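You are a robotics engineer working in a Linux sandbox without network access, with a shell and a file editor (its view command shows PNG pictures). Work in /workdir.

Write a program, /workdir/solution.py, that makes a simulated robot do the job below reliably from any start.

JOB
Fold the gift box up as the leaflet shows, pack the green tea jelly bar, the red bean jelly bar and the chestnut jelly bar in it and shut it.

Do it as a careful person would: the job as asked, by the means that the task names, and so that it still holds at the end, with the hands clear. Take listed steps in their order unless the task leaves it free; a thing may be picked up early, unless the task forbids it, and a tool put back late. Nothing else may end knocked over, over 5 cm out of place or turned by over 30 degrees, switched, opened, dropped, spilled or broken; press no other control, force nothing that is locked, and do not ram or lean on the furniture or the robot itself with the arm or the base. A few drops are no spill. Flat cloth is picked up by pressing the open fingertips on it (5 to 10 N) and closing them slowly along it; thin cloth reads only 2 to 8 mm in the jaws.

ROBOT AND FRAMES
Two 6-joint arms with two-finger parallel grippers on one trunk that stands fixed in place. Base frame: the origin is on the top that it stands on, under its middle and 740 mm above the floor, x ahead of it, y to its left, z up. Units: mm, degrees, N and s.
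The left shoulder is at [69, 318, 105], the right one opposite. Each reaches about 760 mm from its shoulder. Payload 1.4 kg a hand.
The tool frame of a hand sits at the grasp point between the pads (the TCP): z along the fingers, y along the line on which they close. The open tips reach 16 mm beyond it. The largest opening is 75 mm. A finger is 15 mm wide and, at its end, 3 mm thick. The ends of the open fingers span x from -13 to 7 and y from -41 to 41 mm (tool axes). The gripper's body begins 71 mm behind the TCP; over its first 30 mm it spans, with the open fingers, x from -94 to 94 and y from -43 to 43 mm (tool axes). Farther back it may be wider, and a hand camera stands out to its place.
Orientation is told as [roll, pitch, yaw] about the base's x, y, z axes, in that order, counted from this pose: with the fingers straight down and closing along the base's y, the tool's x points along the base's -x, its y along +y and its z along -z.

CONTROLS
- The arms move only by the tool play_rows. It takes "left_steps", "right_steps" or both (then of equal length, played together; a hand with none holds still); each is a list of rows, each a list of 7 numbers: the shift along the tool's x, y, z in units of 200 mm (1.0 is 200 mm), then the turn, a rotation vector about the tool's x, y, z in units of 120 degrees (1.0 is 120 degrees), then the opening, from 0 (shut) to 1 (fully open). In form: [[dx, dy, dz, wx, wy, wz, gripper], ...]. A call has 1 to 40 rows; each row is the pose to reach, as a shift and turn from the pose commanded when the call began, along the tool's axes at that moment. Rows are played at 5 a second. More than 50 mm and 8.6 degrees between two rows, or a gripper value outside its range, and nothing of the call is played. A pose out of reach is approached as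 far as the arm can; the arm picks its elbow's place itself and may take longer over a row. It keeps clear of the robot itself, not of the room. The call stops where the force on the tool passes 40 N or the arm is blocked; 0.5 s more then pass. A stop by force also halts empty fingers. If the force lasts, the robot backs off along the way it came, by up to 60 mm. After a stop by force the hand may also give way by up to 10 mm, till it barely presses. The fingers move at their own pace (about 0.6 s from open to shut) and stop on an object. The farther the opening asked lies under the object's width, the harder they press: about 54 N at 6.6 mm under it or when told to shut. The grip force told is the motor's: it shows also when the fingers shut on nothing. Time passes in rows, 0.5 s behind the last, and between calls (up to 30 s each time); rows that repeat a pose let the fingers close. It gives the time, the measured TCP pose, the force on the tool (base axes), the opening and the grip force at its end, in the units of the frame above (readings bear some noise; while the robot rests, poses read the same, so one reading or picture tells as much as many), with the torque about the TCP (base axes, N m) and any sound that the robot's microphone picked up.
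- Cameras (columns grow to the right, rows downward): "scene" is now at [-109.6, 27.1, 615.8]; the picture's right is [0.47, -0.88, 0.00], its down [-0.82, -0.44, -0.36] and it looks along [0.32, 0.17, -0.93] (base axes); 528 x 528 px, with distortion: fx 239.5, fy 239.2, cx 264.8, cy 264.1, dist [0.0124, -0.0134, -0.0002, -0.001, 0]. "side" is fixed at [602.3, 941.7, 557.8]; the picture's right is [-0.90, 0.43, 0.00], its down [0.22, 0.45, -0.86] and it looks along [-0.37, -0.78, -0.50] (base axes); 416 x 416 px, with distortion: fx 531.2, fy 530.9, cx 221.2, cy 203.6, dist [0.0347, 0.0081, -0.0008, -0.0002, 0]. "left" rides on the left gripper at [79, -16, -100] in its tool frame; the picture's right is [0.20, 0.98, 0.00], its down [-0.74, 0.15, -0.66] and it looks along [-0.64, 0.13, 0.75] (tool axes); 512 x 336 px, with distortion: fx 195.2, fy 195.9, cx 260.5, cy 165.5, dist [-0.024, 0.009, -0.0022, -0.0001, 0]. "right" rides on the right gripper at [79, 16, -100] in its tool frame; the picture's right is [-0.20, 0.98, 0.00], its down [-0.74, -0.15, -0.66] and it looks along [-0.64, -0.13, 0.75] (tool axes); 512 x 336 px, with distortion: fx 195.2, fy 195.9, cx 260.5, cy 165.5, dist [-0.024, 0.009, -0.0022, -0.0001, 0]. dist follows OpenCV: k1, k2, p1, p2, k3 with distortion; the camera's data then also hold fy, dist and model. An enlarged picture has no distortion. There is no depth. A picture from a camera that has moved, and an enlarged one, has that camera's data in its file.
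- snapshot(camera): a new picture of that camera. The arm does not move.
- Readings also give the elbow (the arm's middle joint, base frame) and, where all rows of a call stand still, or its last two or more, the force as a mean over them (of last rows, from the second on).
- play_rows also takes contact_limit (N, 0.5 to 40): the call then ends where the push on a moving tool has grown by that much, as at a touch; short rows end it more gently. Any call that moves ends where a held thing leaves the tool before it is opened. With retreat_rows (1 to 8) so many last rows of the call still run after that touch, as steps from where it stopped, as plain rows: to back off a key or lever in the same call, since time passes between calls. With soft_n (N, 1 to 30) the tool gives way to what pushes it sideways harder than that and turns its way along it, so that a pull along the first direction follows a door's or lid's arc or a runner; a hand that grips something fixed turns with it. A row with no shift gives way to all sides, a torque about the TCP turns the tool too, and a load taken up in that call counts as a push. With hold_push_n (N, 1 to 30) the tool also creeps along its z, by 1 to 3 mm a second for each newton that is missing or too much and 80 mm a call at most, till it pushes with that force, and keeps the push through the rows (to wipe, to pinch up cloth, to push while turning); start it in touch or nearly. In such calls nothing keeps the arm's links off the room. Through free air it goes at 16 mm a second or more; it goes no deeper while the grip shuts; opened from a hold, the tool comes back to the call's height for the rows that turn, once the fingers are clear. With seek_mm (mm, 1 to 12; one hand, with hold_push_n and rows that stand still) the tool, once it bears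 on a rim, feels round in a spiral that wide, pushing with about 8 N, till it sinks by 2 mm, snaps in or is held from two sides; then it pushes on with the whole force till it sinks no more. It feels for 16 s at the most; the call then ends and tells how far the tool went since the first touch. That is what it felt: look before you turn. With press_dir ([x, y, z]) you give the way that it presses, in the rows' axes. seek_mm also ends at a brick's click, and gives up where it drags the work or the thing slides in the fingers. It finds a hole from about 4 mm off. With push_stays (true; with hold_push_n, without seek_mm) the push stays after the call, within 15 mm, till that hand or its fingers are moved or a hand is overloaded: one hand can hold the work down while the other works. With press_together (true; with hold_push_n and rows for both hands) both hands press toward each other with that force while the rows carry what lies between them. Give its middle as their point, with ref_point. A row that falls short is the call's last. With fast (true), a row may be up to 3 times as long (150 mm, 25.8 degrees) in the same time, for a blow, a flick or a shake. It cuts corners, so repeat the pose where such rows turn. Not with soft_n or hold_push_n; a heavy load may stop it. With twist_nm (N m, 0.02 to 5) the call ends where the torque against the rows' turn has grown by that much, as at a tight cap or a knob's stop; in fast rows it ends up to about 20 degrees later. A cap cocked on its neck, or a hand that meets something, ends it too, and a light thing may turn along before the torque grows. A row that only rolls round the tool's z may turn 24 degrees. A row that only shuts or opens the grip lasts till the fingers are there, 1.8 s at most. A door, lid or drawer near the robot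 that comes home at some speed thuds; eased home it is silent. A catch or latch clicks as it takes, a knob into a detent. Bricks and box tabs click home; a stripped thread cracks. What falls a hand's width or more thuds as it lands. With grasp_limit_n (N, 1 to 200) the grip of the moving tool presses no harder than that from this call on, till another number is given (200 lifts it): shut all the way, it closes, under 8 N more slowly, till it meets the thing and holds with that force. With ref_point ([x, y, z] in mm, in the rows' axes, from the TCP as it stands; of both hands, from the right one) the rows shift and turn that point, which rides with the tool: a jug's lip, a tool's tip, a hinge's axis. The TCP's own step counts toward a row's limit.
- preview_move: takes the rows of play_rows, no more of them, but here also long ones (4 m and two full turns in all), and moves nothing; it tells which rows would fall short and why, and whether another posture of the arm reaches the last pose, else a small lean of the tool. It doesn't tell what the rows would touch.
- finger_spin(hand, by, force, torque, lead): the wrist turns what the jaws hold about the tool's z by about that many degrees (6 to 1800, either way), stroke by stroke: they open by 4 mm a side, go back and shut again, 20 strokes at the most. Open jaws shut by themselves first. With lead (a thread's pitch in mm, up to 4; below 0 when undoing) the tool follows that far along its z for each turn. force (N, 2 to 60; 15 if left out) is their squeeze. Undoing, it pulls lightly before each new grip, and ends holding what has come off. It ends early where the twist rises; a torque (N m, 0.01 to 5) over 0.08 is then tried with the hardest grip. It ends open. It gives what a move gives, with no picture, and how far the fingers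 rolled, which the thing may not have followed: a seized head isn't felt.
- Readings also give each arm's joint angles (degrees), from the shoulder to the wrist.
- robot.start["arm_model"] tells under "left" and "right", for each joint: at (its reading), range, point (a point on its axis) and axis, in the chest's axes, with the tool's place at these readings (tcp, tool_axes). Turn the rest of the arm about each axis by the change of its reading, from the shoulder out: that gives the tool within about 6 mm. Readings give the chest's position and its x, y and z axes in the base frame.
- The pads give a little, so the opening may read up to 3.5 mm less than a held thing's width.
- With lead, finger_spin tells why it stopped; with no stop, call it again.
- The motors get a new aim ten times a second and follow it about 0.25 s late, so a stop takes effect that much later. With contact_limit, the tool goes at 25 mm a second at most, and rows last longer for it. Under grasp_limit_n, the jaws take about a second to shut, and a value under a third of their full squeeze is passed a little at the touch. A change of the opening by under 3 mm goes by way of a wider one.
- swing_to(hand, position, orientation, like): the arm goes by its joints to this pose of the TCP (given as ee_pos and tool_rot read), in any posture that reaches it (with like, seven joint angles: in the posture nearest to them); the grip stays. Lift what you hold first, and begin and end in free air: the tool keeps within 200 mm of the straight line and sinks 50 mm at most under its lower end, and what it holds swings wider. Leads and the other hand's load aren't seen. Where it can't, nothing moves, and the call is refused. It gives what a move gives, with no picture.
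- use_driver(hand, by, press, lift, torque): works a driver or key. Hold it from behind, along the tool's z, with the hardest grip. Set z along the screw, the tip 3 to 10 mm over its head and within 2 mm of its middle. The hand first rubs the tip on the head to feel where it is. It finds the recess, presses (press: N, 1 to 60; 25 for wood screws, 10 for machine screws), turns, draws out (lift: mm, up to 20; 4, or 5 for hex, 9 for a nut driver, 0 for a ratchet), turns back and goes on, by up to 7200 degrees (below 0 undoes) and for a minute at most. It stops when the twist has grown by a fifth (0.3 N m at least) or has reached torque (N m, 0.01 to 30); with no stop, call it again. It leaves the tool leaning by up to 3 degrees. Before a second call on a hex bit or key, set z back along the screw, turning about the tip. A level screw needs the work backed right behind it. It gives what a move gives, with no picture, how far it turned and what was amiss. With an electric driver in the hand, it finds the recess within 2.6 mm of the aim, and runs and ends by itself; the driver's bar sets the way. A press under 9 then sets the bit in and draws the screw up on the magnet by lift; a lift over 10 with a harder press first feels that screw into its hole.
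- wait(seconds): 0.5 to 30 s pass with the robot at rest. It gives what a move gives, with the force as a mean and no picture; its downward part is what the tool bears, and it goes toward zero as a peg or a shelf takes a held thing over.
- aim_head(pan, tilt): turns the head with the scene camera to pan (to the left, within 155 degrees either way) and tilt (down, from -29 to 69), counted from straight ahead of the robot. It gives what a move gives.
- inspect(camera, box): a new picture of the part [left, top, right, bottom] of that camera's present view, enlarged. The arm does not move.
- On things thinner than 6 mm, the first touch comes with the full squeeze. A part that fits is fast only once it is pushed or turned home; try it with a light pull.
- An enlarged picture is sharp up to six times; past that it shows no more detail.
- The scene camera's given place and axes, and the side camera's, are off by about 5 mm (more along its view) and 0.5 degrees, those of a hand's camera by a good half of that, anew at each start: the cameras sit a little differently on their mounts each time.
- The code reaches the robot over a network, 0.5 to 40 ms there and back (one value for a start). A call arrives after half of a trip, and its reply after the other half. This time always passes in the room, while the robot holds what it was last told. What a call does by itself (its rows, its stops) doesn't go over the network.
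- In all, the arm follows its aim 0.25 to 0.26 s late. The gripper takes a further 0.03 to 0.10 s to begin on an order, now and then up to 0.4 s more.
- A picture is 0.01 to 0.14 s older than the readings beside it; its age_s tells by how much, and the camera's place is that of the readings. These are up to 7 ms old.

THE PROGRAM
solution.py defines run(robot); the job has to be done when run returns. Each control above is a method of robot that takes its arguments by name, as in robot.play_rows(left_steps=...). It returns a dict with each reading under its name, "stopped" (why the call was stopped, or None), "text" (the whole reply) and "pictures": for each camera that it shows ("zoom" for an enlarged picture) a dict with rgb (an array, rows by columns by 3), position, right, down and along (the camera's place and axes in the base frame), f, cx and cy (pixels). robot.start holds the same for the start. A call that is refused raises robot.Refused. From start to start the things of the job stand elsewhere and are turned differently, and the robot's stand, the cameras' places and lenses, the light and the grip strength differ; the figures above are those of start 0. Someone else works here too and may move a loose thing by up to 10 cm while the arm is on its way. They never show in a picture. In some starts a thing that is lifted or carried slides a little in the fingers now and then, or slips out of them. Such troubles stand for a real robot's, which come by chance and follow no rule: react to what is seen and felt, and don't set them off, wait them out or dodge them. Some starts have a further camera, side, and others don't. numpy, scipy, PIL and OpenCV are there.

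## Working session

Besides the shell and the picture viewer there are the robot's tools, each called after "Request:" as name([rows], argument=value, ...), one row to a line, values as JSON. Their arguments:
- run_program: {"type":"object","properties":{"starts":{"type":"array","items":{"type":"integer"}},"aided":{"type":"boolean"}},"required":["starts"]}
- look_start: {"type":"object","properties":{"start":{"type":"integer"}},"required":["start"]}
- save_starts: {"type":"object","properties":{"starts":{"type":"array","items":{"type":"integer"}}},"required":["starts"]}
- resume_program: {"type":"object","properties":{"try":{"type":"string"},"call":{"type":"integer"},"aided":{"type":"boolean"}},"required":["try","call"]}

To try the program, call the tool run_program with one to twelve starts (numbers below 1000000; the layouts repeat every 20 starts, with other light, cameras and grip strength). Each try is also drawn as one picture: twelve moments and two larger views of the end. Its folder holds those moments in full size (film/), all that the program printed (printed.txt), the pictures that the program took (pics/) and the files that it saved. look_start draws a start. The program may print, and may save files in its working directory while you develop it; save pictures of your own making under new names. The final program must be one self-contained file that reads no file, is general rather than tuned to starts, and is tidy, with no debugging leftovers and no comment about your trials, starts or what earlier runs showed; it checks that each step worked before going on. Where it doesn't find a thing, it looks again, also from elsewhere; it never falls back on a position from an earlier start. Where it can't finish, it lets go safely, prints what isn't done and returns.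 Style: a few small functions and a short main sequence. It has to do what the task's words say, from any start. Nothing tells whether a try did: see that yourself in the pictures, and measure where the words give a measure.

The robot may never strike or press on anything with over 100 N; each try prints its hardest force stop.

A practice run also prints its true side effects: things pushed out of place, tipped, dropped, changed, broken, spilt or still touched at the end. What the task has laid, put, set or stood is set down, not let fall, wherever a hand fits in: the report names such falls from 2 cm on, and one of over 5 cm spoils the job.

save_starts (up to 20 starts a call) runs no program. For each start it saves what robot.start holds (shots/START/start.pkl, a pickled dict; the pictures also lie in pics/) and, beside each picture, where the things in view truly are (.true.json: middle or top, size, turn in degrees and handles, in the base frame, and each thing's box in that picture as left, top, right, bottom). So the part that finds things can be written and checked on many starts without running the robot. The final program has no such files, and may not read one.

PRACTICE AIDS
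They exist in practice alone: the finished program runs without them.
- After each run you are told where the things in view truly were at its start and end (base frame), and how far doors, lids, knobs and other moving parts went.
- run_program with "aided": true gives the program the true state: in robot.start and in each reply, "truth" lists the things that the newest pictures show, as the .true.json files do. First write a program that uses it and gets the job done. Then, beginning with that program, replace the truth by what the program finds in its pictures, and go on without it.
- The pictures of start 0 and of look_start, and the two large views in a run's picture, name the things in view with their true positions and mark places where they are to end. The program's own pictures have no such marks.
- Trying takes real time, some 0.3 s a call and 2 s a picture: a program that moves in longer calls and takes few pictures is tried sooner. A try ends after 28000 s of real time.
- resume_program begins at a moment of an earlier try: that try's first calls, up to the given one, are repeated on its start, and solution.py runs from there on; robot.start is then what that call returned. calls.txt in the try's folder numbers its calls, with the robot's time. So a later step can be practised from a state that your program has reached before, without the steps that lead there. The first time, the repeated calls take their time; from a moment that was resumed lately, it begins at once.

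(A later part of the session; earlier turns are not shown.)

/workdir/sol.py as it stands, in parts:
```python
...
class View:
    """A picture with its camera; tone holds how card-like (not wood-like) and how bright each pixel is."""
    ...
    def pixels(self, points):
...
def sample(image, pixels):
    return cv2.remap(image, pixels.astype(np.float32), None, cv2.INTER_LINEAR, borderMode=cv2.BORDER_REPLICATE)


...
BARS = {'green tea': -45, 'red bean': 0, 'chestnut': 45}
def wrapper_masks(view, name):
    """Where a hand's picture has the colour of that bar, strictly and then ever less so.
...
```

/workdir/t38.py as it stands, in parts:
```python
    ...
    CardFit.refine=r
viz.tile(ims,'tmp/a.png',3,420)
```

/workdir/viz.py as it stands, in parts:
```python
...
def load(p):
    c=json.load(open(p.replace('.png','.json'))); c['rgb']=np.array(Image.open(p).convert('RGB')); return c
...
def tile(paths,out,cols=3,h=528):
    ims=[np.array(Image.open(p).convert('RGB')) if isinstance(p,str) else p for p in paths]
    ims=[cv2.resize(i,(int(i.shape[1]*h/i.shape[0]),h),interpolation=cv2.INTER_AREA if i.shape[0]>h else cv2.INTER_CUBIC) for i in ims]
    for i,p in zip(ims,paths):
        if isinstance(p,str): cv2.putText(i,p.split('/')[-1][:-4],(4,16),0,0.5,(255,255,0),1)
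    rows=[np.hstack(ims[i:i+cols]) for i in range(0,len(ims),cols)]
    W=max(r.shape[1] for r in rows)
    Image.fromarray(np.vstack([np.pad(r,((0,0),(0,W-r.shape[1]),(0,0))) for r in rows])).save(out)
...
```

Request:
run_program(starts=[42,49,51,56,44,53], aided=true)

```text
start 42: the program ran to its end; ended at 589 s after 264 calls; force stops 0; side effects: none; picture: runs/072_start42/film.png
truly, at the start (base frame, mm): gift box middle [185.0, 75.0, 1.0], turned 112.0 degrees; green tea jelly bar middle [184.0, 463.0, 13.0], turned 69.0 degrees; gift box inside top [181.0, 73.0, 2.0], turned 112.0 degrees; red bean jelly bar middle [118.0, 493.0, 13.0], turned 62.0 degrees; chestnut jelly bar middle [53.0, 522.0, 13.0], turned 68.0 degrees; gift box right front ear middle [215.0, 214.0, 1.0], turned to -0.0 degrees (shut 90.0, open 0.0); gift box front wall middle [260.0, 105.0, 1.0], turned to 0.0 degrees (shut 90.0, open 0.0); gift box left inner wall middle [252.0, -90.0, 1.0], turned to 0.0 degrees (shut 90.0, open 0.0); gift box right outer wall middle [138.0, 188.0, 1.0], turned to 0.0 degrees (shut 90.0, open 0.0); gift box right wall top middle [128.0, 214.0, 1.0], turned to 0.0 degrees (shut 90.0, open 0.0); gift box left wall top middle [241.0, -65.0, 1.0], turned to 0.0 degrees (shut 90.0, open 0.0); gift box right inner wall middle [117.0, 240.0, 1.0], turned to 0.0 degrees (shut 90.0, open 0.0); gift box left front ear middle [304.0, -4.0, 1.0], turned to -0.0 degrees (shut 90.0, open 0.0); gift box left outer wall middle [231.0, -38.0, 1.0], turned to -0.0 degrees (shut 90.0, open 0.0); gift box left back ear middle [155.0, -65.0, 1.0], turned to 0.0 degrees (shut 90.0, open 0.0); sweets tray middle [118.0, 493.0, 6.0], turned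 66.0 degrees
truly, at the end (base frame, mm): gift box middle [266.0, -2.0, 1.0], turned -91.0 degrees; green tea jelly bar middle [276.0, -46.0, 11.0], turned -1.0 degrees; gift box inside top [270.0, -2.0, 2.0], turned -91.0 degrees; red bean jelly bar middle [270.0, -2.0, 11.0], turned -2.0 degrees; chestnut jelly bar middle [53.0, 522.0, 13.0], turned 68.0 degrees; gift box tuck flap middle [329.0, -4.0, 186.0], turned to -0.4 degrees (shut 90.0, open 0.0); gift box left lid wing middle [328.0, 103.0, 110.0], turned to 0.1 degrees (shut 90.0, open 0.0); gift box lid middle [325.0, -4.0, 108.0], turned to -0.9 degrees (shut 90.0, open 0.0); gift box left wall top middle [268.0, 91.0, 53.0], turned to 88.7 degrees (shut 90.0, open 0.0); gift box right lid wing middle [323.0, -110.0, 110.0], turned to 0.3 degrees (shut 90.0, open 0.0); gift box left front ear middle [236.0, 92.0, 25.0], turned to 89.5 degrees (shut 90.0, open 0.0); gift box left inner wall middle [268.0, 89.0, 28.0], turned to 91.8 degrees (shut 90.0, open 0.0); gift box left outer wall middle [268.0, 94.0, 27.0], turned to 89.5 degrees (shut 90.0, open 0.0); gift box front wall middle [210.0, -1.0, 27.0], turned to 90.0 degrees (shut 90.0, open 0.0); gift box left back ear middle [300.0, 91.0, 26.0], turned to 89.5 degrees (shut 90.0, open 0.0); gift box right wall top middle [264.0, -96.0, 53.0], turned to 89.1 degrees (shut 90.0, open 0.0)
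truly, parts that move: gift box right front ear turns from 90 (shut) to 0 (open) degrees: -0 at the start, -14.3 to 151.1 on the way, 89.5 at the end; gift box front wall turns from 90 (shut) to 0 (open) degrees: 0 at the start, 0 to 144.6 on the way, 90 at the end; gift box left inner wall turns from 90 (shut) to 0 (open) degrees: 0 at the start, 0 to 104.2 on the way, 91.8 at the end; gift box right outer wall turns from 90 (shut) to 0 (open) degrees: 0 at the start, 0 to 90.5 on the way, 89.5 at the end; gift box right wall top turns from 90 (shut) to 0 (open) degrees: 0 at the start, -0.1 to 103.4 on the way, 89.1 at the end; gift box left wall top turns from 90 (shut) to 0 (open) degrees: 0 at the start, -0.7 to 99.1 on the way, 88.7 at the end; gift box right inner wall turns from 90 (shut) to 0 (open) degrees: 0 at the start, 0 to 100.3 on the way, 90.9 at the end; gift box left front ear turns from 90 (shut) to 0 (open) degrees: -0 at the start, -14.3 to 154.9 on the way, 89.5 at the end
== 0 prepare (call 2, 1 s) cal [-1.   0.8 -0. ] 8 cal [ 1.9 -0.3 -1.1] 8 gauge [-3.6  3.6] edge 339.0 #45 look (181,79,-158) err(0,0,0)
== 1 fold_front_wall (call 45, 70 s) #52 look (270,60,-157) err(0,1,0)
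 #59 look (278,54,-157) err(0,1,0)
 #70 look (275,53,-156) err(0,1,0) front=89/86
== 2 turn_round (call 70, 128 s) #78 look (237,6,-69) err(1,1,0)
 #84 look (238,2,-1) err(1,1,0)
 #86 look (238,2,-1) err(1,1,0)
== 3 fold_back_wall (call 86, 164 s) #97 look (238,1,-1) err(0,0,0) front=86 back=89 lid=3
== 4 fold_ears (call 97, 203 s) #114 look (264,1,-0) err(1,1,0) front=87 back=77 lid=2 Lfe=52 Lbe=89/90
fold_ears: not right: ['left front ear']
 #130 look (265,1,-0) err(1,1,0) front=87 back=73 lid=2 Lfe=84 Lbe=89/90
== 5 fold_ears (call 130, 306 s) #146 look (264,2,-0) err(1,1,0) front=87 back=74 lid=1 Rfe=83 Rbe=89/87
== 6 fold_side_wall (call 146, 357 s)  !#159 stopped in row 2 (right hand): the held thing left the tool; the commanded pose is now the
 !#161 heard: click, click #170 look (264,3,-1) err(0,1,0) front=90 back=89 lid=2 Rside=90/90 Rrim=90/89 Rlin=90/91
== 7 fold_side_wall (call 170, 412 s)  !#180 stopped in row 2 (left hand): the held thing left the tool; the commanded pose is now the 
 !#184 heard: click, click #191 look (263,2,-1) err(0,1,0) front=90 back=89 lid=2 Lside=90/90 Lrim=90/89 Llin=90/92
== 8 pack (call 191, 456 s) #193 none #195 (177,468)err(-3,1,-1) #197 (177,468)err(-4,2,-1) #207 (260,201)err(-4,-2,0) #218 none #220 (274,-45)err(2,-2,1) #222 look (263,2,-1) err(1,1,0) front=90 back=89 lid=-0
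== 9 pack (call 222, 515 s) #224 (111,496)err(-3,-1,-1) #226 (111,499)err(-3,2,0)  !#229 stopped in row 3 (left hand): the held thing left the tool; the commanded pose is now the 
The red bean bar: stopped in row 3 (left hand): the held thing left the tool; the commanded pose is now the measured one.
 #233 (111,498)err(-2,0,-2) #235 (110,501)err(-4,2,0) #245 none #256 none #258 none #260 noneTROUBLE row 2 steps farther than a row can; nothing moved ['see_to:1167', 'free_hands:1156', 'let_go:655', 'go:32']
 #263 at l[-34.  63. 191.] F[-0. -1. -1.] w56 r[ 32. 272. 111.] F[-0.  0. -0.] w30 box(262,2,-1|0) front=90 Llin=92 Lrim=89 Lside=90 Rrim=89

start 49: the program ran to its end; ended at 554 s after 266 calls; force stops 0; side effects: none; picture: runs/072_start49/film.png
truly, at the start (base frame, mm): gift box middle [174.0, 103.0, 1.0], turned 62.0 degrees; green tea jelly bar middle [59.0, 466.0, 13.0], turned -95.0 degrees; gift box inside top [170.0, 104.0, 2.0], turned 62.0 degrees; red bean jelly bar middle [130.0, 456.0, 13.0], turned -102.0 degrees; chestnut jelly bar middle [201.0, 446.0, 13.0], turned -96.0 degrees; gift box right inner wall middle [258.0, 260.0, 1.0], turned to 0.0 degrees (shut 90.0, open 0.0); gift box right front ear middle [300.0, 168.0, 1.0], turned to -0.0 degrees (shut 90.0, open 0.0); gift box right wall top middle [245.0, 235.0, 1.0], turned to 0.0 degrees (shut 90.0, open 0.0); gift box right outer wall middle [231.0, 210.0, 1.0], turned to 0.0 degrees (shut 90.0, open 0.0); gift box right back ear middle [158.0, 244.0, 1.0], turned to 0.0 degrees (shut 90.0, open 0.0); gift box front wall middle [246.0, 64.0, 1.0], turned to 0.0 degrees (shut 90.0, open 0.0); sweets tray middle [130.0, 456.0, 6.0], turned -98.0 degrees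; gift box right lid wing middle [79.0, 275.0, 1.0], turned to 0.0 degrees (shut 90.0, open 0.0); gift box left front ear middle [189.0, -39.0, 1.0], turned to -0.0 degrees (shut 90.0, open 0.0); gift box back wall middle [101.0, 141.0, 1.0], turned to -0.0 degrees (shut 90.0, open 0.0); gift box lid middle [30.0, 180.0, 1.0], turned to -0.0 degrees (shut 90.0, open 0.0)
truly, at the end (base frame, mm): gift box middle [270.0, -3.0, 1.0], turned -90.0 degrees; green tea jelly bar middle [281.0, -50.0, 11.0], turned 180.0 degrees; gift box inside top [274.0, -3.0, 2.0], turned -90.0 degrees; red bean jelly bar middle [281.0, -5.0, 11.0], turned 180.0 degrees; chestnut jelly bar middle [201.0, 446.0, 13.0], turned -96.0 degrees; gift box right lid wing middle [329.0, -110.0, 110.0], turned to 0.3 degrees (shut 90.0, open 0.0); sweets tray middle [130.0, 456.0, 6.0], turned -98.0 degrees; gift box right wall top middle [270.0, -97.0, 53.0], turned to 88.8 degrees (shut 90.0, open 0.0); gift box right outer wall middle [270.0, -99.0, 27.0], turned to 89.5 degrees (shut 90.0, open 0.0); gift box right back ear middle [302.0, -97.0, 26.0], turned to 89.5 degrees (shut 90.0, open 0.0); gift box right inner wall middle [270.0, -94.0, 28.0], turned to 91.2 degrees (shut 90.0, open 0.0); gift box right front ear middle [238.0, -97.0, 26.0], turned to 89.5 degrees (shut 90.0, open 0.0); gift box tuck flap middle [333.0, -4.0, 186.0], turned to -0.1 degrees (shut 90.0, open 0.0); gift box lid middle [329.0, -4.0, 108.0], turned to -1.2 degrees (shut 90.0, open 0.0); gift box back wall middle [327.0, -4.0, 27.0], turned to 88.9 degrees (shut 90.0, open 0.0); gift box front wall middle [214.0, -3.0, 27.0], turned to 89.5 degrees (shut 90.0, open 0.0)
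truly, parts that move: gift box right inner wall turns from 90 (shut) to 0 (open) degrees: 0 at the start, 0 to 107.7 on the way, 91.2 at the end; gift box right front ear turns from 90 (shut) to 0 (open) degrees: -0 at the start, -11.4 to 149.5 on the way, 89.5 at the end; gift box right wall top turns from 90 (shut) to 0 (open) degrees: 0 at the start, 0 to 101.7 on the way, 88.8 at the end; gift box right outer wall turns from 90 (shut) to 0 (open) degrees: 0 at the start, 0 to 90.5 on the way, 89.5 at the end; gift box right back ear turns from 90 (shut) to 0 (open) degrees: 0 at the start, -24.4 to 148.3 on the way, 89.5 at the end; gift box front wall turns from 90 (shut) to 0 (open) degrees: 0 at the start, 0 to 143.2 on the way, 89.5 at the end; gift box right lid wing turns from 90 (shut) to 0 (open) degrees: 0 at the start, 0 to 0.4 on the way, 0.3 at the end; gift box left front ear turns from 90 (shut) to 0 (open) degrees: -0 at the start, -11.4 to 153.4 on the way, 89.5 at the end
== 0 prepare (call 2, 1 s) cal [-1.3 -1.1 -0.8] 7 cal [-3.4  0.1 -0.9] 8 gauge [2.1 3.6] edge 344.0 #45 look (176,107,151) err(0,0,-1)
== 1 fold_front_wall (call 45, 67 s) #53 look (283,48,146) err(0,0,-1)
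 #60 look (296,47,146) err(0,0,-1)
 #72 look (293,48,145) err(0,0,0) front=88
== 2 turn_round (call 72, 126 s) #81 look (242,1,-68) err(0,0,0)
 #87 look (241,1,-1) err(0,0,-1)
 #89 look (241,1,-1) err(0,0,-1)
== 3 fold_back_wall (call 89, 165 s) #100 look (240,1,-1) err(0,1,0) front=86 back=89 lid=3
== 4 fold_ears (call 100, 204 s) #117 look (273,1,-0) err(0,1,0) front=86 back=76 lid=2 Lfe=90 Lbe=87/88
== 5 fold_ears (call 117, 249 s) #133 look (271,1,-0) err(0,1,0) front=86 back=72 lid=1 Rfe=81/89 Rbe=90/88
== 6 fold_side_wall (call 133, 304 s) !#149 heard: click, click #156 look (271,1,-0) err(0,0,0) front=90 back=89 lid=2 Rside=90/90 Rrim=90/89 Rlin=90/91
== 7 fold_side_wall (call 156, 357 s)  !#166 stopped in row 2 (left hand): the held thing left the tool; the commanded pose is now the 
 !#170 heard: click, click #177 look (272,1,-0) err(0,1,0) front=90 back=89 lid=1 Lside=90/90 Lrim=90/89 Llin=90/91
== 8 pack (call 177, 402 s) #179 none #181 none #183 (61,468)err(0,-2,-1) #185 (61,468)err(0,-1,-1) #195 (273,198)err(-3,-2,-1) #206 none #208 (281,-46)err(-1,0,0) #210 look (272,1,-1) err(0,0,-1) front=90 back=89 lid=-0
== 9 pack (call 210, 464 s) #212 (133,459)err(1,-1,-1) #214 (133,459)err(1,-1,-1) #224 none #235 none #237 none #239 none #245 look (272,1,-1) err(0,0,-1) front=90 back=89 lid=-1
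pack: the red bean bar is not to be seen
 #247 none #249 none #251 none #253 none #255 none #257 none #259 none #261 none !#266 left hand out of reach, approached as far as the arm can: row 3 (row 3: joint 6 at its end (1 is at the shoulder); short by 7.0 mm and 6.0 degrees)TROUBLE a pose was out of reach ['see_to:1168', 'aside:542', 'move:267']
 #266 at l[-70. 431. 186.] F[-0.  0.  1.] w52 r[ 18. 289. 180.] F[0. 0. 1.] w28 box(272,1,0|0) back=89 front=90 Rlin=91 Rrim=89 Rside=90

start 51: the program ran to its end; ended at 503 s after 232 calls; force stops 0; side effects: none; picture: runs/072_start51/film.png
truly, at the start (base frame, mm): gift box middle [201.0, 118.0, 1.0], turned 109.0 degrees; green tea jelly bar middle [83.0, 497.0, 13.0], turned -103.0 degrees; gift box inside top [197.0, 116.0, 2.0], turned 109.0 degrees; red bean jelly bar middle [153.0, 477.0, 13.0], turned -110.0 degrees; chestnut jelly bar middle [222.0, 458.0, 13.0], turned -104.0 degrees; gift box right front ear middle [237.0, 256.0, 1.0], turned to -0.0 degrees (shut 90.0, open 0.0); gift box front wall middle [278.0, 145.0, 1.0], turned to 0.0 degrees (shut 90.0, open 0.0); gift box right outer wall middle [160.0, 233.0, 1.0], turned to 0.0 degrees (shut 90.0, open 0.0); gift box right wall top middle [151.0, 259.0, 1.0], turned to 0.0 degrees (shut 90.0, open 0.0); gift box right inner wall middle [142.0, 286.0, 1.0], turned to 0.0 degrees (shut 90.0, open 0.0); gift box left front ear middle [316.0, 33.0, 1.0], turned to -0.0 degrees (shut 90.0, open 0.0); gift box left inner wall middle [260.0, -50.0, 1.0], turned to 0.0 degrees (shut 90.0, open 0.0); sweets tray middle [153.0, 477.0, 6.0], turned -106.0 degrees; gift box left wall top middle [250.0, -24.0, 1.0], turned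 to 0.0 degrees (shut 90.0, open 0.0); gift box right back ear middle [86.0, 202.0, 1.0], turned to 0.0 degrees (shut 90.0, open 0.0); gift box left outer wall middle [241.0, 3.0, 1.0], turned to -0.0 degrees (shut 90.0, open 0.0)
truly, at the end (base frame, mm): gift box middle [269.0, -2.0, 1.0], turned -91.0 degrees; green tea jelly bar middle [279.0, -44.0, 11.0], turned 179.0 degrees; gift box inside top [273.0, -2.0, 2.0], turned -91.0 degrees; red bean jelly bar middle [275.0, -1.0, 11.0], turned 179.0 degrees; chestnut jelly bar middle [222.0, 458.0, 13.0], turned -104.0 degrees; gift box tuck flap middle [331.0, -3.0, 186.0], turned to -0.5 degrees (shut 90.0, open 0.0); gift box left lid wing middle [330.0, 104.0, 110.0], turned to 0.1 degrees (shut 90.0, open 0.0); gift box lid middle [328.0, -3.0, 108.0], turned to -0.2 degrees (shut 90.0, open 0.0); gift box left wall top middle [270.0, 92.0, 53.0], turned to 89.1 degrees (shut 90.0, open 0.0); gift box right lid wing middle [326.0, -109.0, 110.0], turned to 0.2 degrees (shut 90.0, open 0.0); gift box left front ear middle [239.0, 93.0, 26.0], turned to 89.5 degrees (shut 90.0, open 0.0); gift box left inner wall middle [270.0, 90.0, 28.0], turned to 91.3 degrees (shut 90.0, open 0.0); gift box left outer wall middle [270.0, 94.0, 27.0], turned to 89.5 degrees (shut 90.0, open 0.0); gift box front wall middle [213.0, -1.0, 27.0], turned to 89.5 degrees (shut 90.0, open 0.0); gift box left back ear middle [303.0, 91.0, 26.0], turned to 89.5 degrees (shut 90.0, open 0.0); gift box right wall top middle [267.0, -95.0, 53.0], turned to 90.0 degrees (shut 90.0, open 0.0)
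truly, parts that move: gift box right front ear turns from 90 (shut) to 0 (open) degrees: -0 at the start, -13.4 to 149.4 on the way, 89.5 at the end; gift box front wall turns from 90 (shut) to 0 (open) degrees: 0 at the start, 0 to 144.2 on the way, 89.5 at the end; gift box right outer wall turns from 90 (shut) to 0 (open) degrees: 0 at the start, 0 to 90.5 on the way, 89.5 at the end; gift box right wall top turns from 90 (shut) to 0 (open) degrees: 0 at the start, -0.1 to 101.6 on the way, 90 at the end; gift box right inner wall turns from 90 (shut) to 0 (open) degrees: 0 at the start, 0 to 102.8 on the way, 90.1 at the end; gift box left front ear turns from 90 (shut) to 0 (open) degrees: -0 at the start, -13.4 to 151.2 on the way, 89.5 at the end; gift box left inner wall turns from 90 (shut) to 0 (open) degrees: 0 at the start, 0 to 104.5 on the way, 91.3 at the end; gift box left wall top turns from 90 (shut) to 0 (open) degrees: 0 at the start, -0.7 to 100.3 on the way, 89.1 at the end
== 0 prepare (call 2, 1 s) cal [ 6.4 -1.6 -0.9] 8 cal [ 2.2  0.7 -0.8] 8 gauge [-8.1  4.5] edge 335.0 #45 look (193,123,-160) err(0,0,1)
== 1 fold_front_wall (call 45, 67 s) #52 look (269,64,-161) err(0,1,0)
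 #63 look (267,63,-160) err(0,1,0) front=88/86
== 2 turn_round (call 63, 116 s) #71 look (236,3,-68) err(0,1,0)
 #77 look (234,3,-0) err(1,1,1)
 #79 look (234,3,-1) err(1,1,0)
== 3 fold_back_wall (call 79, 151 s) #90 look (233,3,-1) err(0,1,0) front=86 back=89 lid=4
== 4 fold_ears (call 90, 190 s) #107 look (262,4,-0) err(1,1,0) front=87 back=74 lid=2 Lfe=81 Lbe=88/89
== 5 fold_ears (call 107, 236 s) #123 look (260,4,-0) err(1,1,0) front=87 back=74 lid=2 Rfe=87 Rbe=90/88
== 6 fold_side_wall (call 123, 290 s) !#139 heard: click, click #146 look (261,5,-0) err(1,1,0) front=90 back=89 lid=2 Rside=83/90 Rrim=90/90 Rlin=90/90
== 7 fold_side_wall (call 146, 342 s) !#159 heard: click, click #166 look (261,4,-0) err(1,1,1) front=90 back=89 lid=2 Lside=90/90 Lrim=90/89 Llin=90/91
== 8 pack (call 166, 385 s) #168 none #170 none #172 (72,501)err(-3,-1,1) #174 (71,507)err(-4,6,0) #184 (256,202)err(-4,-1,1) #195 none #197 (273,-42)err(2,-1,1) #199 look (262,4,-1) err(1,2,0) front=90 back=89 lid=0
== 9 pack (call 199, 448 s) #201 (140,482)err(-5,0,0) #203 (142,488)err(-3,7,0) #213 none #224 none #226 none #228 noneTROUBLE row 2 steps farther than a row can; nothing moved ['see_to:1167', 'free_hands:1156', 'let_go:655', 'go:32']
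 #231 at l[-35.  67. 190.] F[-0. -1. -0.] w56 r[ 31. 273. 110.] F[0. 1. 0.] w30 box(261,3,-1|0) front=90 Llin=91 Lrim=89 Lside=90 Rrim=90

start 56: the program ran to its end; ended at 524 s after 243 calls; force stops 0; side effects: none; picture: runs/072_start56/film.png
truly, at the start (base frame, mm): gift box middle [207.0, 135.0, 1.0], turned 80.0 degrees; green tea jelly bar middle [205.0, 420.0, 13.0], turned -7.0 degrees; gift box inside top [203.0, 136.0, 2.0], turned 80.0 degrees; red bean jelly bar middle [218.0, 491.0, 13.0], turned -14.0 degrees; chestnut jelly bar middle [230.0, 562.0, 13.0], turned -8.0 degrees; sweets tray middle [218.0, 491.0, 6.0], turned -10.0 degrees; gift box right inner wall middle [238.0, 310.0, 1.0], turned to 0.0 degrees (shut 90.0, open 0.0); gift box left front ear middle [266.0, 5.0, 1.0], turned to -0.0 degrees (shut 90.0, open 0.0); gift box left inner wall middle [176.0, -40.0, 1.0], turned to 0.0 degrees (shut 90.0, open 0.0); gift box right lid wing middle [63.0, 269.0, 1.0], turned to 0.0 degrees (shut 90.0, open 0.0); gift box right back ear middle [149.0, 265.0, 1.0], turned to 0.0 degrees (shut 90.0, open 0.0); gift box right wall top middle [233.0, 283.0, 1.0], turned to 0.0 degrees (shut 90.0, open 0.0); gift box left wall top middle [181.0, -13.0, 1.0], turned to 0.0 degrees (shut 90.0, open 0.0); gift box right outer wall middle [228.0, 255.0, 1.0], turned to 0.0 degrees (shut 90.0, open 0.0); gift box left outer wall middle [186.0, 15.0, 1.0], turned to -0.0 degrees (shut 90.0, open 0.0); gift box right front ear middle [307.0, 237.0, 1.0], turned to -0.0 degrees (shut 90.0, open 0.0)
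truly, at the end (base frame, mm): gift box middle [275.0, 9.0, 1.0], turned -92.0 degrees; green tea jelly bar middle [278.0, -39.0, 11.0], turned -1.0 degrees; gift box inside top [279.0, 9.0, 2.0], turned -92.0 degrees; red bean jelly bar middle [279.0, 8.0, 11.0], turned -2.0 degrees; chestnut jelly bar middle [230.0, 562.0, 13.0], turned -8.0 degrees; sweets tray middle [218.0, 491.0, 6.0], turned -10.0 degrees; gift box right lid wing middle [332.0, -100.0, 110.0], turned to 0.2 degrees (shut 90.0, open 0.0); gift box right wall top middle [272.0, -85.0, 53.0], turned to 88.8 degrees (shut 90.0, open 0.0); gift box right outer wall middle [272.0, -87.0, 27.0], turned to 89.5 degrees (shut 90.0, open 0.0); gift box right back ear middle [305.0, -86.0, 26.0], turned to 89.5 degrees (shut 90.0, open 0.0); gift box right inner wall middle [272.0, -82.0, 28.0], turned to 91.3 degrees (shut 90.0, open 0.0); gift box right front ear middle [240.0, -84.0, 26.0], turned to 89.5 degrees (shut 90.0, open 0.0); gift box lid middle [335.0, 7.0, 108.0], turned to -0.5 degrees (shut 90.0, open 0.0); gift box tuck flap middle [338.0, 7.0, 186.0], turned to -0.3 degrees (shut 90.0, open 0.0); gift box back wall middle [332.0, 7.0, 27.0], turned to 88.1 degrees (shut 90.0, open 0.0); gift box front wall middle [219.0, 10.0, 27.0], turned to 89.2 degrees (shut 90.0, open 0.0)
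truly, parts that move: gift box right inner wall turns from 90 (shut) to 0 (open) degrees: 0 at the start, 0 to 104.5 on the way, 91.3 at the end; gift box left front ear turns from 90 (shut) to 0 (open) degrees: -0 at the start, -14.2 to 153.9 on the way, 89.5 at the end; gift box left inner wall turns from 90 (shut) to 0 (open) degrees: 0 at the start, 0 to 99.9 on the way, 91.7 at the end; gift box right lid wing turns from 90 (shut) to 0 (open) degrees: 0 at the start, 0 to 0.3 on the way, 0.2 at the end; gift box right back ear turns from 90 (shut) to 0 (open) degrees: 0 at the start, -24.1 to 147.4 on the way, 89.5 at the end; gift box right wall top turns from 90 (shut) to 0 (open) degrees: 0 at the start, 0 to 103.1 on the way, 88.8 at the end; gift box left wall top turns from 90 (shut) to 0 (open) degrees: 0 at the start, -0.9 to 96.4 on the way, 88.7 at the end; gift box right outer wall turns from 90 (shut) to 0 (open) degrees: 0 at the start, 0 to 90.5 on the way, 89.5 at the end
== 0 prepare (call 2, 2 s) cal [-9.1  3.2 -0.7] 7 cal [-3.8  2.  -4.8] 7 gauge [-4.7 -5.3] edge 338.0 #45 look (202,130,170) err(0,0,0)
== 1 fold_front_wall (call 45, 68 s) #52 look (265,53,166) err(0,1,0)
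 #63 look (265,52,166) err(0,0,0) front=89/86
== 2 turn_round (call 63, 117 s) #72 look (236,-1,-68) err(0,1,0)
 #78 look (237,0,-0) err(0,1,0)
 #80 look (237,0,-0) err(0,2,0)
== 3 fold_back_wall (call 80, 155 s) #91 look (236,-1,-0) err(0,1,0) front=87 back=89 lid=3
== 4 fold_ears (call 91, 194 s) #108 look (268,1,0) err(1,1,0) front=87 back=76 lid=1 Lfe=83 Lbe=89/89
== 5 fold_ears (call 108, 241 s) #124 look (266,1,0) err(1,1,0) front=87 back=76 lid=0 Rfe=90 Rbe=91/88
== 6 fold_side_wall (call 124, 294 s) !#144 heard: click, click #151 look (266,3,0) err(0,1,0) front=90 back=89 lid=1 Rside=83/90 Rrim=90/89 Rlin=90/92
== 7 fold_side_wall (call 151, 358 s) !#164 heard: click, click #171 look (267,3,0) err(0,1,0) front=90 back=88 lid=1 Lside=90/90 Lrim=90/89 Llin=90/92
== 8 pack (call 171, 401 s) #173 none #175 none #177 (193,426)err(-8,11,-1) #179 (192,425)err(-8,11,-1) #191 none #193 (275,-45)err(2,0,0) #195 look (271,5,-2) err(0,1,0) front=90 back=88 lid=-0
== 9 pack (call 195, 445 s) #197 (208,495)err(-6,9,2) #199 (205,496)err(-8,11,-1) #211 none #213 none #215 none #221 look (271,4,-2) err(0,1,0) front=90 back=89 lid=-0
pack: the red bean bar is not to be seen
 #223 none #225 none #227 none #229 none #232 none #234 none #236 none #238 none #240 none !#241 left hand out of reach, approached as far as the arm can: row 6 (row 6: joint 6 at its end (1 is at the shoulder); short by 15.0 mm and 1.0 degrees) !#243 left hand out of reach, approached as far as the arm can: row 2 (row 2: joint 6 at its end (1 is at the shoulder); short by 11.0 mm and 3.0 degrees)TROUBLE a pose was out of reach ['see_to:1167', 'free_hands:1156', 'let_go:655', 'go:32']
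 #243 at l[-30. 467. 147.] F[ 0. -0. -0.] w56 r[ 29. 273. 110.] F[ 0. -1.  0.] box(270,4,-2|0) back=88 front=89 Rlin=91 Rrim=89 Rside=90

start 44: the program ran to its end; ended at 631 s after 261 calls; force stops 0; side effects: none; picture: runs/072_start44/film.png
truly, at the start (base frame, mm): gift box middle [198.0, 107.0, 1.0], turned 108.0 degrees; green tea jelly bar middle [100.0, 551.0, 13.0], turned -131.0 degrees; gift box inside top [194.0, 106.0, 2.0], turned 108.0 degrees; red bean jelly bar middle [151.0, 501.0, 13.0], turned -138.0 degrees; chestnut jelly bar middle [203.0, 451.0, 13.0], turned -132.0 degrees; gift box right front ear middle [237.0, 244.0, 1.0], turned to -0.0 degrees (shut 90.0, open 0.0); gift box front wall middle [276.0, 133.0, 1.0], turned to 0.0 degrees (shut 90.0, open 0.0); gift box right outer wall middle [160.0, 223.0, 1.0], turned to 0.0 degrees (shut 90.0, open 0.0); gift box right wall top middle [151.0, 250.0, 1.0], turned to 0.0 degrees (shut 90.0, open 0.0); gift box right inner wall middle [142.0, 276.0, 1.0], turned to 0.0 degrees (shut 90.0, open 0.0); gift box left inner wall middle [254.0, -62.0, 1.0], turned to 0.0 degrees (shut 90.0, open 0.0); gift box left front ear middle [311.0, 20.0, 1.0], turned to -0.0 degrees (shut 90.0, open 0.0); gift box left wall top middle [245.0, -36.0, 1.0], turned to 0.0 degrees (shut 90.0, open 0.0); sweets tray middle [151.0, 501.0, 6.0], turned -134.0 degrees; gift box right back ear middle [85.0, 194.0, 1.0], turned to 0.0 degrees (shut 90.0, open 0.0); gift box left outer wall middle [236.0, -9.0, 1.0], turned to -0.0 degrees (shut 90.0, open 0.0)
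truly, at the end (base frame, mm): gift box middle [272.0, 13.0, 1.0], turned -92.0 degrees; green tea jelly bar middle [276.0, -35.0, 11.0], turned 178.0 degrees; gift box inside top [276.0, 13.0, 2.0], turned -92.0 degrees; red bean jelly bar middle [266.0, 125.0, 9.0], turned 178.0 degrees; chestnut jelly bar middle [203.0, 451.0, 13.0], turned -132.0 degrees; gift box left wall top middle [275.0, 107.0, 53.0], turned to 89.1 degrees (shut 90.0, open 0.0); gift box left front ear middle [243.0, 107.0, 26.0], turned to 89.5 degrees (shut 90.0, open 0.0); gift box left outer wall middle [275.0, 109.0, 27.0], turned to 89.5 degrees (shut 90.0, open 0.0); gift box left inner wall middle [275.0, 104.0, 28.0], turned to 91.4 degrees (shut 90.0, open 0.0); gift box left lid wing middle [337.0, 118.0, 110.0], turned to 0.1 degrees (shut 90.0, open 0.0); gift box front wall middle [216.0, 14.0, 27.0], turned to 89.5 degrees (shut 90.0, open 0.0); gift box left back ear middle [308.0, 105.0, 27.0], turned to 89.5 degrees (shut 90.0, open 0.0); gift box right lid wing middle [331.0, -96.0, 110.0], turned to 0.2 degrees (shut 90.0, open 0.0); gift box tuck flap middle [338.0, 11.0, 185.0], turned to 0.0 degrees (shut 90.0, open 0.0); gift box lid middle [334.0, 11.0, 108.0], turned to 0.3 degrees (shut 90.0, open 0.0); gift box right wall top middle [270.0, -81.0, 53.0], turned to 89.2 degrees (shut 90.0, open 0.0)
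truly, parts that move: gift box right front ear turns from 90 (shut) to 0 (open) degrees: -0 at the start, -9.9 to 149.1 on the way, 89.5 at the end; gift box front wall turns from 90 (shut) to 0 (open) degrees: 0 at the start, 0 to 142.5 on the way, 89.5 at the end; gift box right outer wall turns from 90 (shut) to 0 (open) degrees: 0 at the start, 0 to 90.5 on the way, 89.5 at the end; gift box right wall top turns from 90 (shut) to 0 (open) degrees: 0 at the start, -0.1 to 103.4 on the way, 89.2 at the end; gift box right inner wall turns from 90 (shut) to 0 (open) degrees: 0 at the start, 0 to 108 on the way, 90 at the end; gift box left inner wall turns from 90 (shut) to 0 (open) degrees: 0 at the start, 0 to 100.5 on the way, 91.4 at the end; gift box left front ear turns from 90 (shut) to 0 (open) degrees: -0 at the start, -9.9 to 151.3 on the way, 89.5 at the end; gift box left wall top turns from 90 (shut) to 0 (open) degrees: 0 at the start, -0.8 to 98.9 on the way, 89.1 at the end
== 0 prepare (call 2, 2 s) cal [ 1.5 -1.1  0.5] 7 cal [-1.   0.5 -0.7] 8 gauge [-1.4 -2.4] edge 341.0 #45 look (197,105,-162) err(0,0,0)
== 1 fold_front_wall (call 45, 68 s) #52 look (274,61,-162) err(0,1,0)
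 #63 look (272,61,-161) err(0,0,0) front=88/85
== 2 turn_round (call 63, 116 s) #71 look (239,4,-69) err(0,0,0)
 #77 look (240,-0,-1) err(0,0,0)
 #79 look (240,0,-1) err(0,0,0)
== 3 fold_back_wall (call 79, 152 s) #90 look (240,-1,-1) err(0,1,0) front=85 back=89 lid=3
== 4 fold_ears (call 90, 191 s) #107 look (269,1,-1) err(0,1,-1) front=86 back=74 lid=2 Lfe=83 Lbe=88/89
== 5 fold_ears (call 107, 236 s) #123 look (269,0,-1) err(0,0,0) front=86 back=74 lid=2 Rfe=81 Rbe=88/88
== 6 fold_side_wall (call 123, 289 s) !#139 heard: click, click #146 look (269,0,-1) err(1,1,0) front=90 back=87 lid=1 Rside=90/90 Rrim=90/90 Rlin=90/91
== 7 fold_side_wall (call 146, 340 s)  !#156 stopped in row 2 (left hand): the held thing left the tool; the commanded pose is now the 
 !#160 heard: click, click #167 look (271,-1,-1) err(0,0,0) front=90 back=87 lid=2 Lside=90/90 Lrim=90/88 Llin=90/92
== 8 pack (call 167, 386 s) #169 none #171 none #173 none #175 (94,551)err(-4,3,0) #177 (96,552)err(-2,3,0) #189 none #191 (274,-46)err(0,0,2) #193 look (271,-1,-1) err(1,0,0) front=90 back=87 lid=1
== 9 pack (call 193, 438 s) #195 (149,500)err(-1,1,0) #197 none  !#203 stopped in row 8 (left hand): the held thing left the tool; the commanded pose is now the 
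The red bean bar: stopped in row 8 (left hand): the held thing left the tool; the commanded pose is now the measured one.
 #207 none #209 none #211 (263,113)err(-1,0,1) #213 noneThe red bean bar: it is not in the fingers.
 #219 none #221 (261,115)err(-2,1,1) #223 noneThe red bean bar: it is not in the fingers.
 #229 none #231 (261,116)err(-2,1,0) #233 noneThe red bean bar: it is not in the fingers.
 #239 none #241 (262,119)err(-1,2,1) #243 noneThe red bean bar: it is not in the fingers.
 #249 none #251 (262,121)err(-2,0,1) #253 noneThe red bean bar: it is not in the fingers.
TROUBLE row 2 steps farther than a row can; nothing moved ['see_to:1167', 'free_hands:1156', 'let_go:655', 'go:32']
 #260 at l[-79. 109. 141.] F[-0. -1.  0.] w44 r[ 28. 281. 110.] F[ 0. -0. -0.] w30 box(271,11,-2|0) front=90 Llin=91 Lrim=89 Lside=90 Rrim=89

start 53: the program ran to its end; ended at 496 s after 228 calls; force stops 0; side effects: none; picture: runs/072_start53/film.png
truly, at the start (base frame, mm): gift box middle [209.0, 112.0, 1.0], turned 79.0 degrees; green tea jelly bar middle [222.0, 386.0, 13.0], turned 10.0 degrees; gift box inside top [205.0, 113.0, 2.0], turned 79.0 degrees; red bean jelly bar middle [213.0, 457.0, 13.0], turned 3.0 degrees; chestnut jelly bar middle [203.0, 529.0, 13.0], turned 9.0 degrees; sweets tray middle [213.0, 457.0, 6.0], turned 7.0 degrees; gift box left front ear middle [266.0, -19.0, 1.0], turned to -0.0 degrees (shut 90.0, open 0.0); gift box left inner wall middle [176.0, -63.0, 1.0], turned to 0.0 degrees (shut 90.0, open 0.0); gift box right inner wall middle [243.0, 287.0, 1.0], turned to 0.0 degrees (shut 90.0, open 0.0); gift box left wall top middle [181.0, -36.0, 1.0], turned to 0.0 degrees (shut 90.0, open 0.0); gift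 box left outer wall middle [186.0, -8.0, 1.0], turned to -0.0 degrees (shut 90.0, open 0.0); gift box right wall top middle [238.0, 259.0, 1.0], turned to 0.0 degrees (shut 90.0, open 0.0); gift box right back ear middle [152.0, 243.0, 1.0], turned to 0.0 degrees (shut 90.0, open 0.0); gift box right lid wing middle [67.0, 248.0, 1.0], turned to 0.0 degrees (shut 90.0, open 0.0); gift box right outer wall middle [232.0, 232.0, 1.0], turned to 0.0 degrees (shut 90.0, open 0.0); gift box front wall middle [289.0, 96.0, 1.0], turned to 0.0 degrees (shut 90.0, open 0.0)
truly, at the end (base frame, mm): gift box middle [272.0, 0.0, 1.0], turned -89.0 degrees; green tea jelly bar middle [279.0, -45.0, 11.0], turned 0.0 degrees; gift box inside top [276.0, 0.0, 2.0], turned -89.0 degrees; red bean jelly bar middle [277.0, 2.0, 11.0], turned 1.0 degrees; chestnut jelly bar middle [203.0, 529.0, 13.0], turned 9.0 degrees; gift box tuck flap middle [333.0, 1.0, 186.0], turned to -0.1 degrees (shut 90.0, open 0.0); gift box left lid wing middle [329.0, 108.0, 110.0], turned to 0.1 degrees (shut 90.0, open 0.0); gift box lid middle [330.0, 1.0, 108.0], turned to -1.4 degrees (shut 90.0, open 0.0); gift box left wall top middle [270.0, 94.0, 53.0], turned to 88.6 degrees (shut 90.0, open 0.0); gift box right lid wing middle [331.0, -106.0, 110.0], turned to 0.3 degrees (shut 90.0, open 0.0); gift box left front ear middle [238.0, 94.0, 26.0], turned to 89.5 degrees (shut 90.0, open 0.0); gift box left inner wall middle [270.0, 92.0, 28.0], turned to 91.8 degrees (shut 90.0, open 0.0); gift box left outer wall middle [270.0, 96.0, 27.0], turned to 89.5 degrees (shut 90.0, open 0.0); gift box front wall middle [215.0, 0.0, 27.0], turned to 88.7 degrees (shut 90.0, open 0.0); gift box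 left back ear middle [302.0, 94.0, 26.0], turned to 89.5 degrees (shut 90.0, open 0.0); gift box right wall top middle [273.0, -93.0, 53.0], turned to 89.3 degrees (shut 90.0, open 0.0)
truly, parts that move: gift box left front ear turns from 90 (shut) to 0 (open) degrees: -0 at the start, -13 to 149.8 on the way, 89.5 at the end; gift box left inner wall turns from 90 (shut) to 0 (open) degrees: 0 at the start, 0 to 95.5 on the way, 91.8 at the end; gift box right inner wall turns from 90 (shut) to 0 (open) degrees: 0 at the start, 0 to 107.8 on the way, 90.7 at the end; gift box left wall top turns from 90 (shut) to 0 (open) degrees: 0 at the start, -0.8 to 95.2 on the way, 88.6 at the end; gift box left outer wall turns from 90 (shut) to 0 (open) degrees: -0 at the start, -0.7 to 90.5 on the way, 89.5 at the end; gift box right wall top turns from 90 (shut) to 0 (open) degrees: 0 at the start, 0 to 100.1 on the way, 89.3 at the end; gift box right back ear turns from 90 (shut) to 0 (open) degrees: 0 at the start, -25.8 to 148.1 on the way, 89.5 at the end; gift box right lid wing turns from 90 (shut) to 0 (open) degrees: 0 at the start, 0 to 0.5 on the way, 0.3 at the end
== 0 prepare (call 2, 2 s) cal [ 1.4  2.4 -2.5] 7 cal [ 2.6  0.8 -0.9] 7 gauge [ 1.9 -4.4] edge 345.0 #45 look (211,108,169) err(0,0,0)
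== 1 fold_front_wall (call 45, 69 s) #52 look (272,52,165) err(0,1,0)
 #63 look (272,52,165) err(0,1,1) front=88
== 2 turn_round (call 63, 117 s) #72 look (239,7,-69) err(1,2,0)
 #78 look (244,5,-1) err(0,1,1)
 #80 look (244,5,-1) err(0,1,1)
== 3 fold_back_wall (call 80, 156 s) #91 look (243,4,-1) err(0,1,1) front=85 back=90 lid=3
== 4 fold_ears (call 91, 194 s) #108 look (271,2,-0) err(0,1,0) front=86 back=75 lid=2 Lfe=85 Lbe=88/89
== 5 fold_ears (call 108, 243 s) #124 look (269,2,0) err(0,1,0) front=86 back=76 lid=2 Rfe=80 Rbe=87/88
== 6 fold_side_wall (call 124, 295 s) !#140 heard: click, click #147 look (268,4,-0) err(1,1,0) front=89 back=90 lid=2 Rside=90/90 Rrim=90/90 Rlin=90/91
== 7 fold_side_wall (call 147, 346 s)  !#157 stopped in row 10 (left hand): the held thing left the tool; the commanded pose is now the
 !#162 heard: click, click #169 look (273,-3,1) err(1,1,0) front=89 back=89 lid=2 Lside=90/90 Lrim=90/89 Llin=90/92
== 8 pack (call 169, 391 s) #171 none #173 none #175 none #177 (219,381)err(-5,0,0) #179 (219,381)err(-5,0,0) #189 (270,196)err(-5,-1,-1) #200 none #202 (282,-50)err(1,0,0) #204 look (273,-3,1) err(0,1,0) front=89 back=89 lid=-0
== 9 pack (call 204, 458 s) #206 (210,453)err(-5,1,0) #208 none #220 none #222 none #224 noneTROUBLE row 2 steps farther than a row can; nothing moved ['see_to:1167', 'free_hands:1156', 'let_go:655', 'go:32']
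 #227 at l[-35.  63. 188.] F[ 1. -0.  0.] w56 r[ 11. 270. 110.] F[-1.  1.  0.] w30 box(274,-4,1|0) front=89 Llin=92 Lrim=89 Lside=90 Rrim=89
```

```bash
cd /workdir
cat > t36.py <<'E'
import pickle,sys,glob,numpy as np,viz,cv2
from sol import *
ims=[]
fs=[glob.glob('runs/'+f)[0] for f in sys.argv[2:]]; name=[n for n in BARS if n.startswith(sys.argv[1])][0]
for f in fs:
    d=pickle.load(open(f,'rb')); v=View(d['picture']); v.eye,v.axes=d['eye'],d['axes']; t=d['bars'][name]
    xs,ys=np.meshgrid(np.arange(-80,80,.5),np.arange(-70,70,.5)); px=v.pixels(np.dstack([xs+t.x,ys+t.y,0*xs+13]))
    m=np.zeros(xs.shape+(3,),np.uint8)
    for c,col in zip(wrapper_masks(v,name)[::-1],((160,0,0),(200,200,0),(0,200,0))): m[sample(c,px)>0]=col
    im=sample(v.rgb,px); cv2.putText(im,f[14:-4],(4,16),0,0.5,(255,255,0),1); ims.append(np.vstack([im,m]))
    print(f[5:],(v.eye-t.origin).round())
viz.tile(ims,'tmp/a.png',6,400)
E
python3 t36.py red '072*42/bar245*' '072*42/bar258*' '072*42/bar260*' '072*49/bar224*' '072*49/bar237*' '072*49/bar239*' '072*56/bar213*' '072*44/bar197*' '072*44/bar213*' '072*53/bar208*' '072*53/bar222*' '072*51/bar226*'
```

```text
072_start42/bar245.pkl [-124.  -14.  150.]
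072_start42/bar258.pkl [-57.  87. 232.]
072_start42/bar260.pkl [-56. 146. 233.]
072_start49/bar224.pkl [-128.  -18.  146.]
072_start49/bar237.pkl [-67.  86. 227.]
072_start49/bar239.pkl [-65. 146. 229.]
072_start56/bar213.pkl [-62.  98. 217.]
072_start44/bar197.pkl [-73. -86. 165.]
072_start44/bar213.pkl [-126.  -15.  144.]
072_start53/bar208.pkl [-129.  -22.  145.]
072_start53/bar222.pkl [-60.  82. 229.]
072_start51/bar226.pkl [-60.  83. 229.]
```

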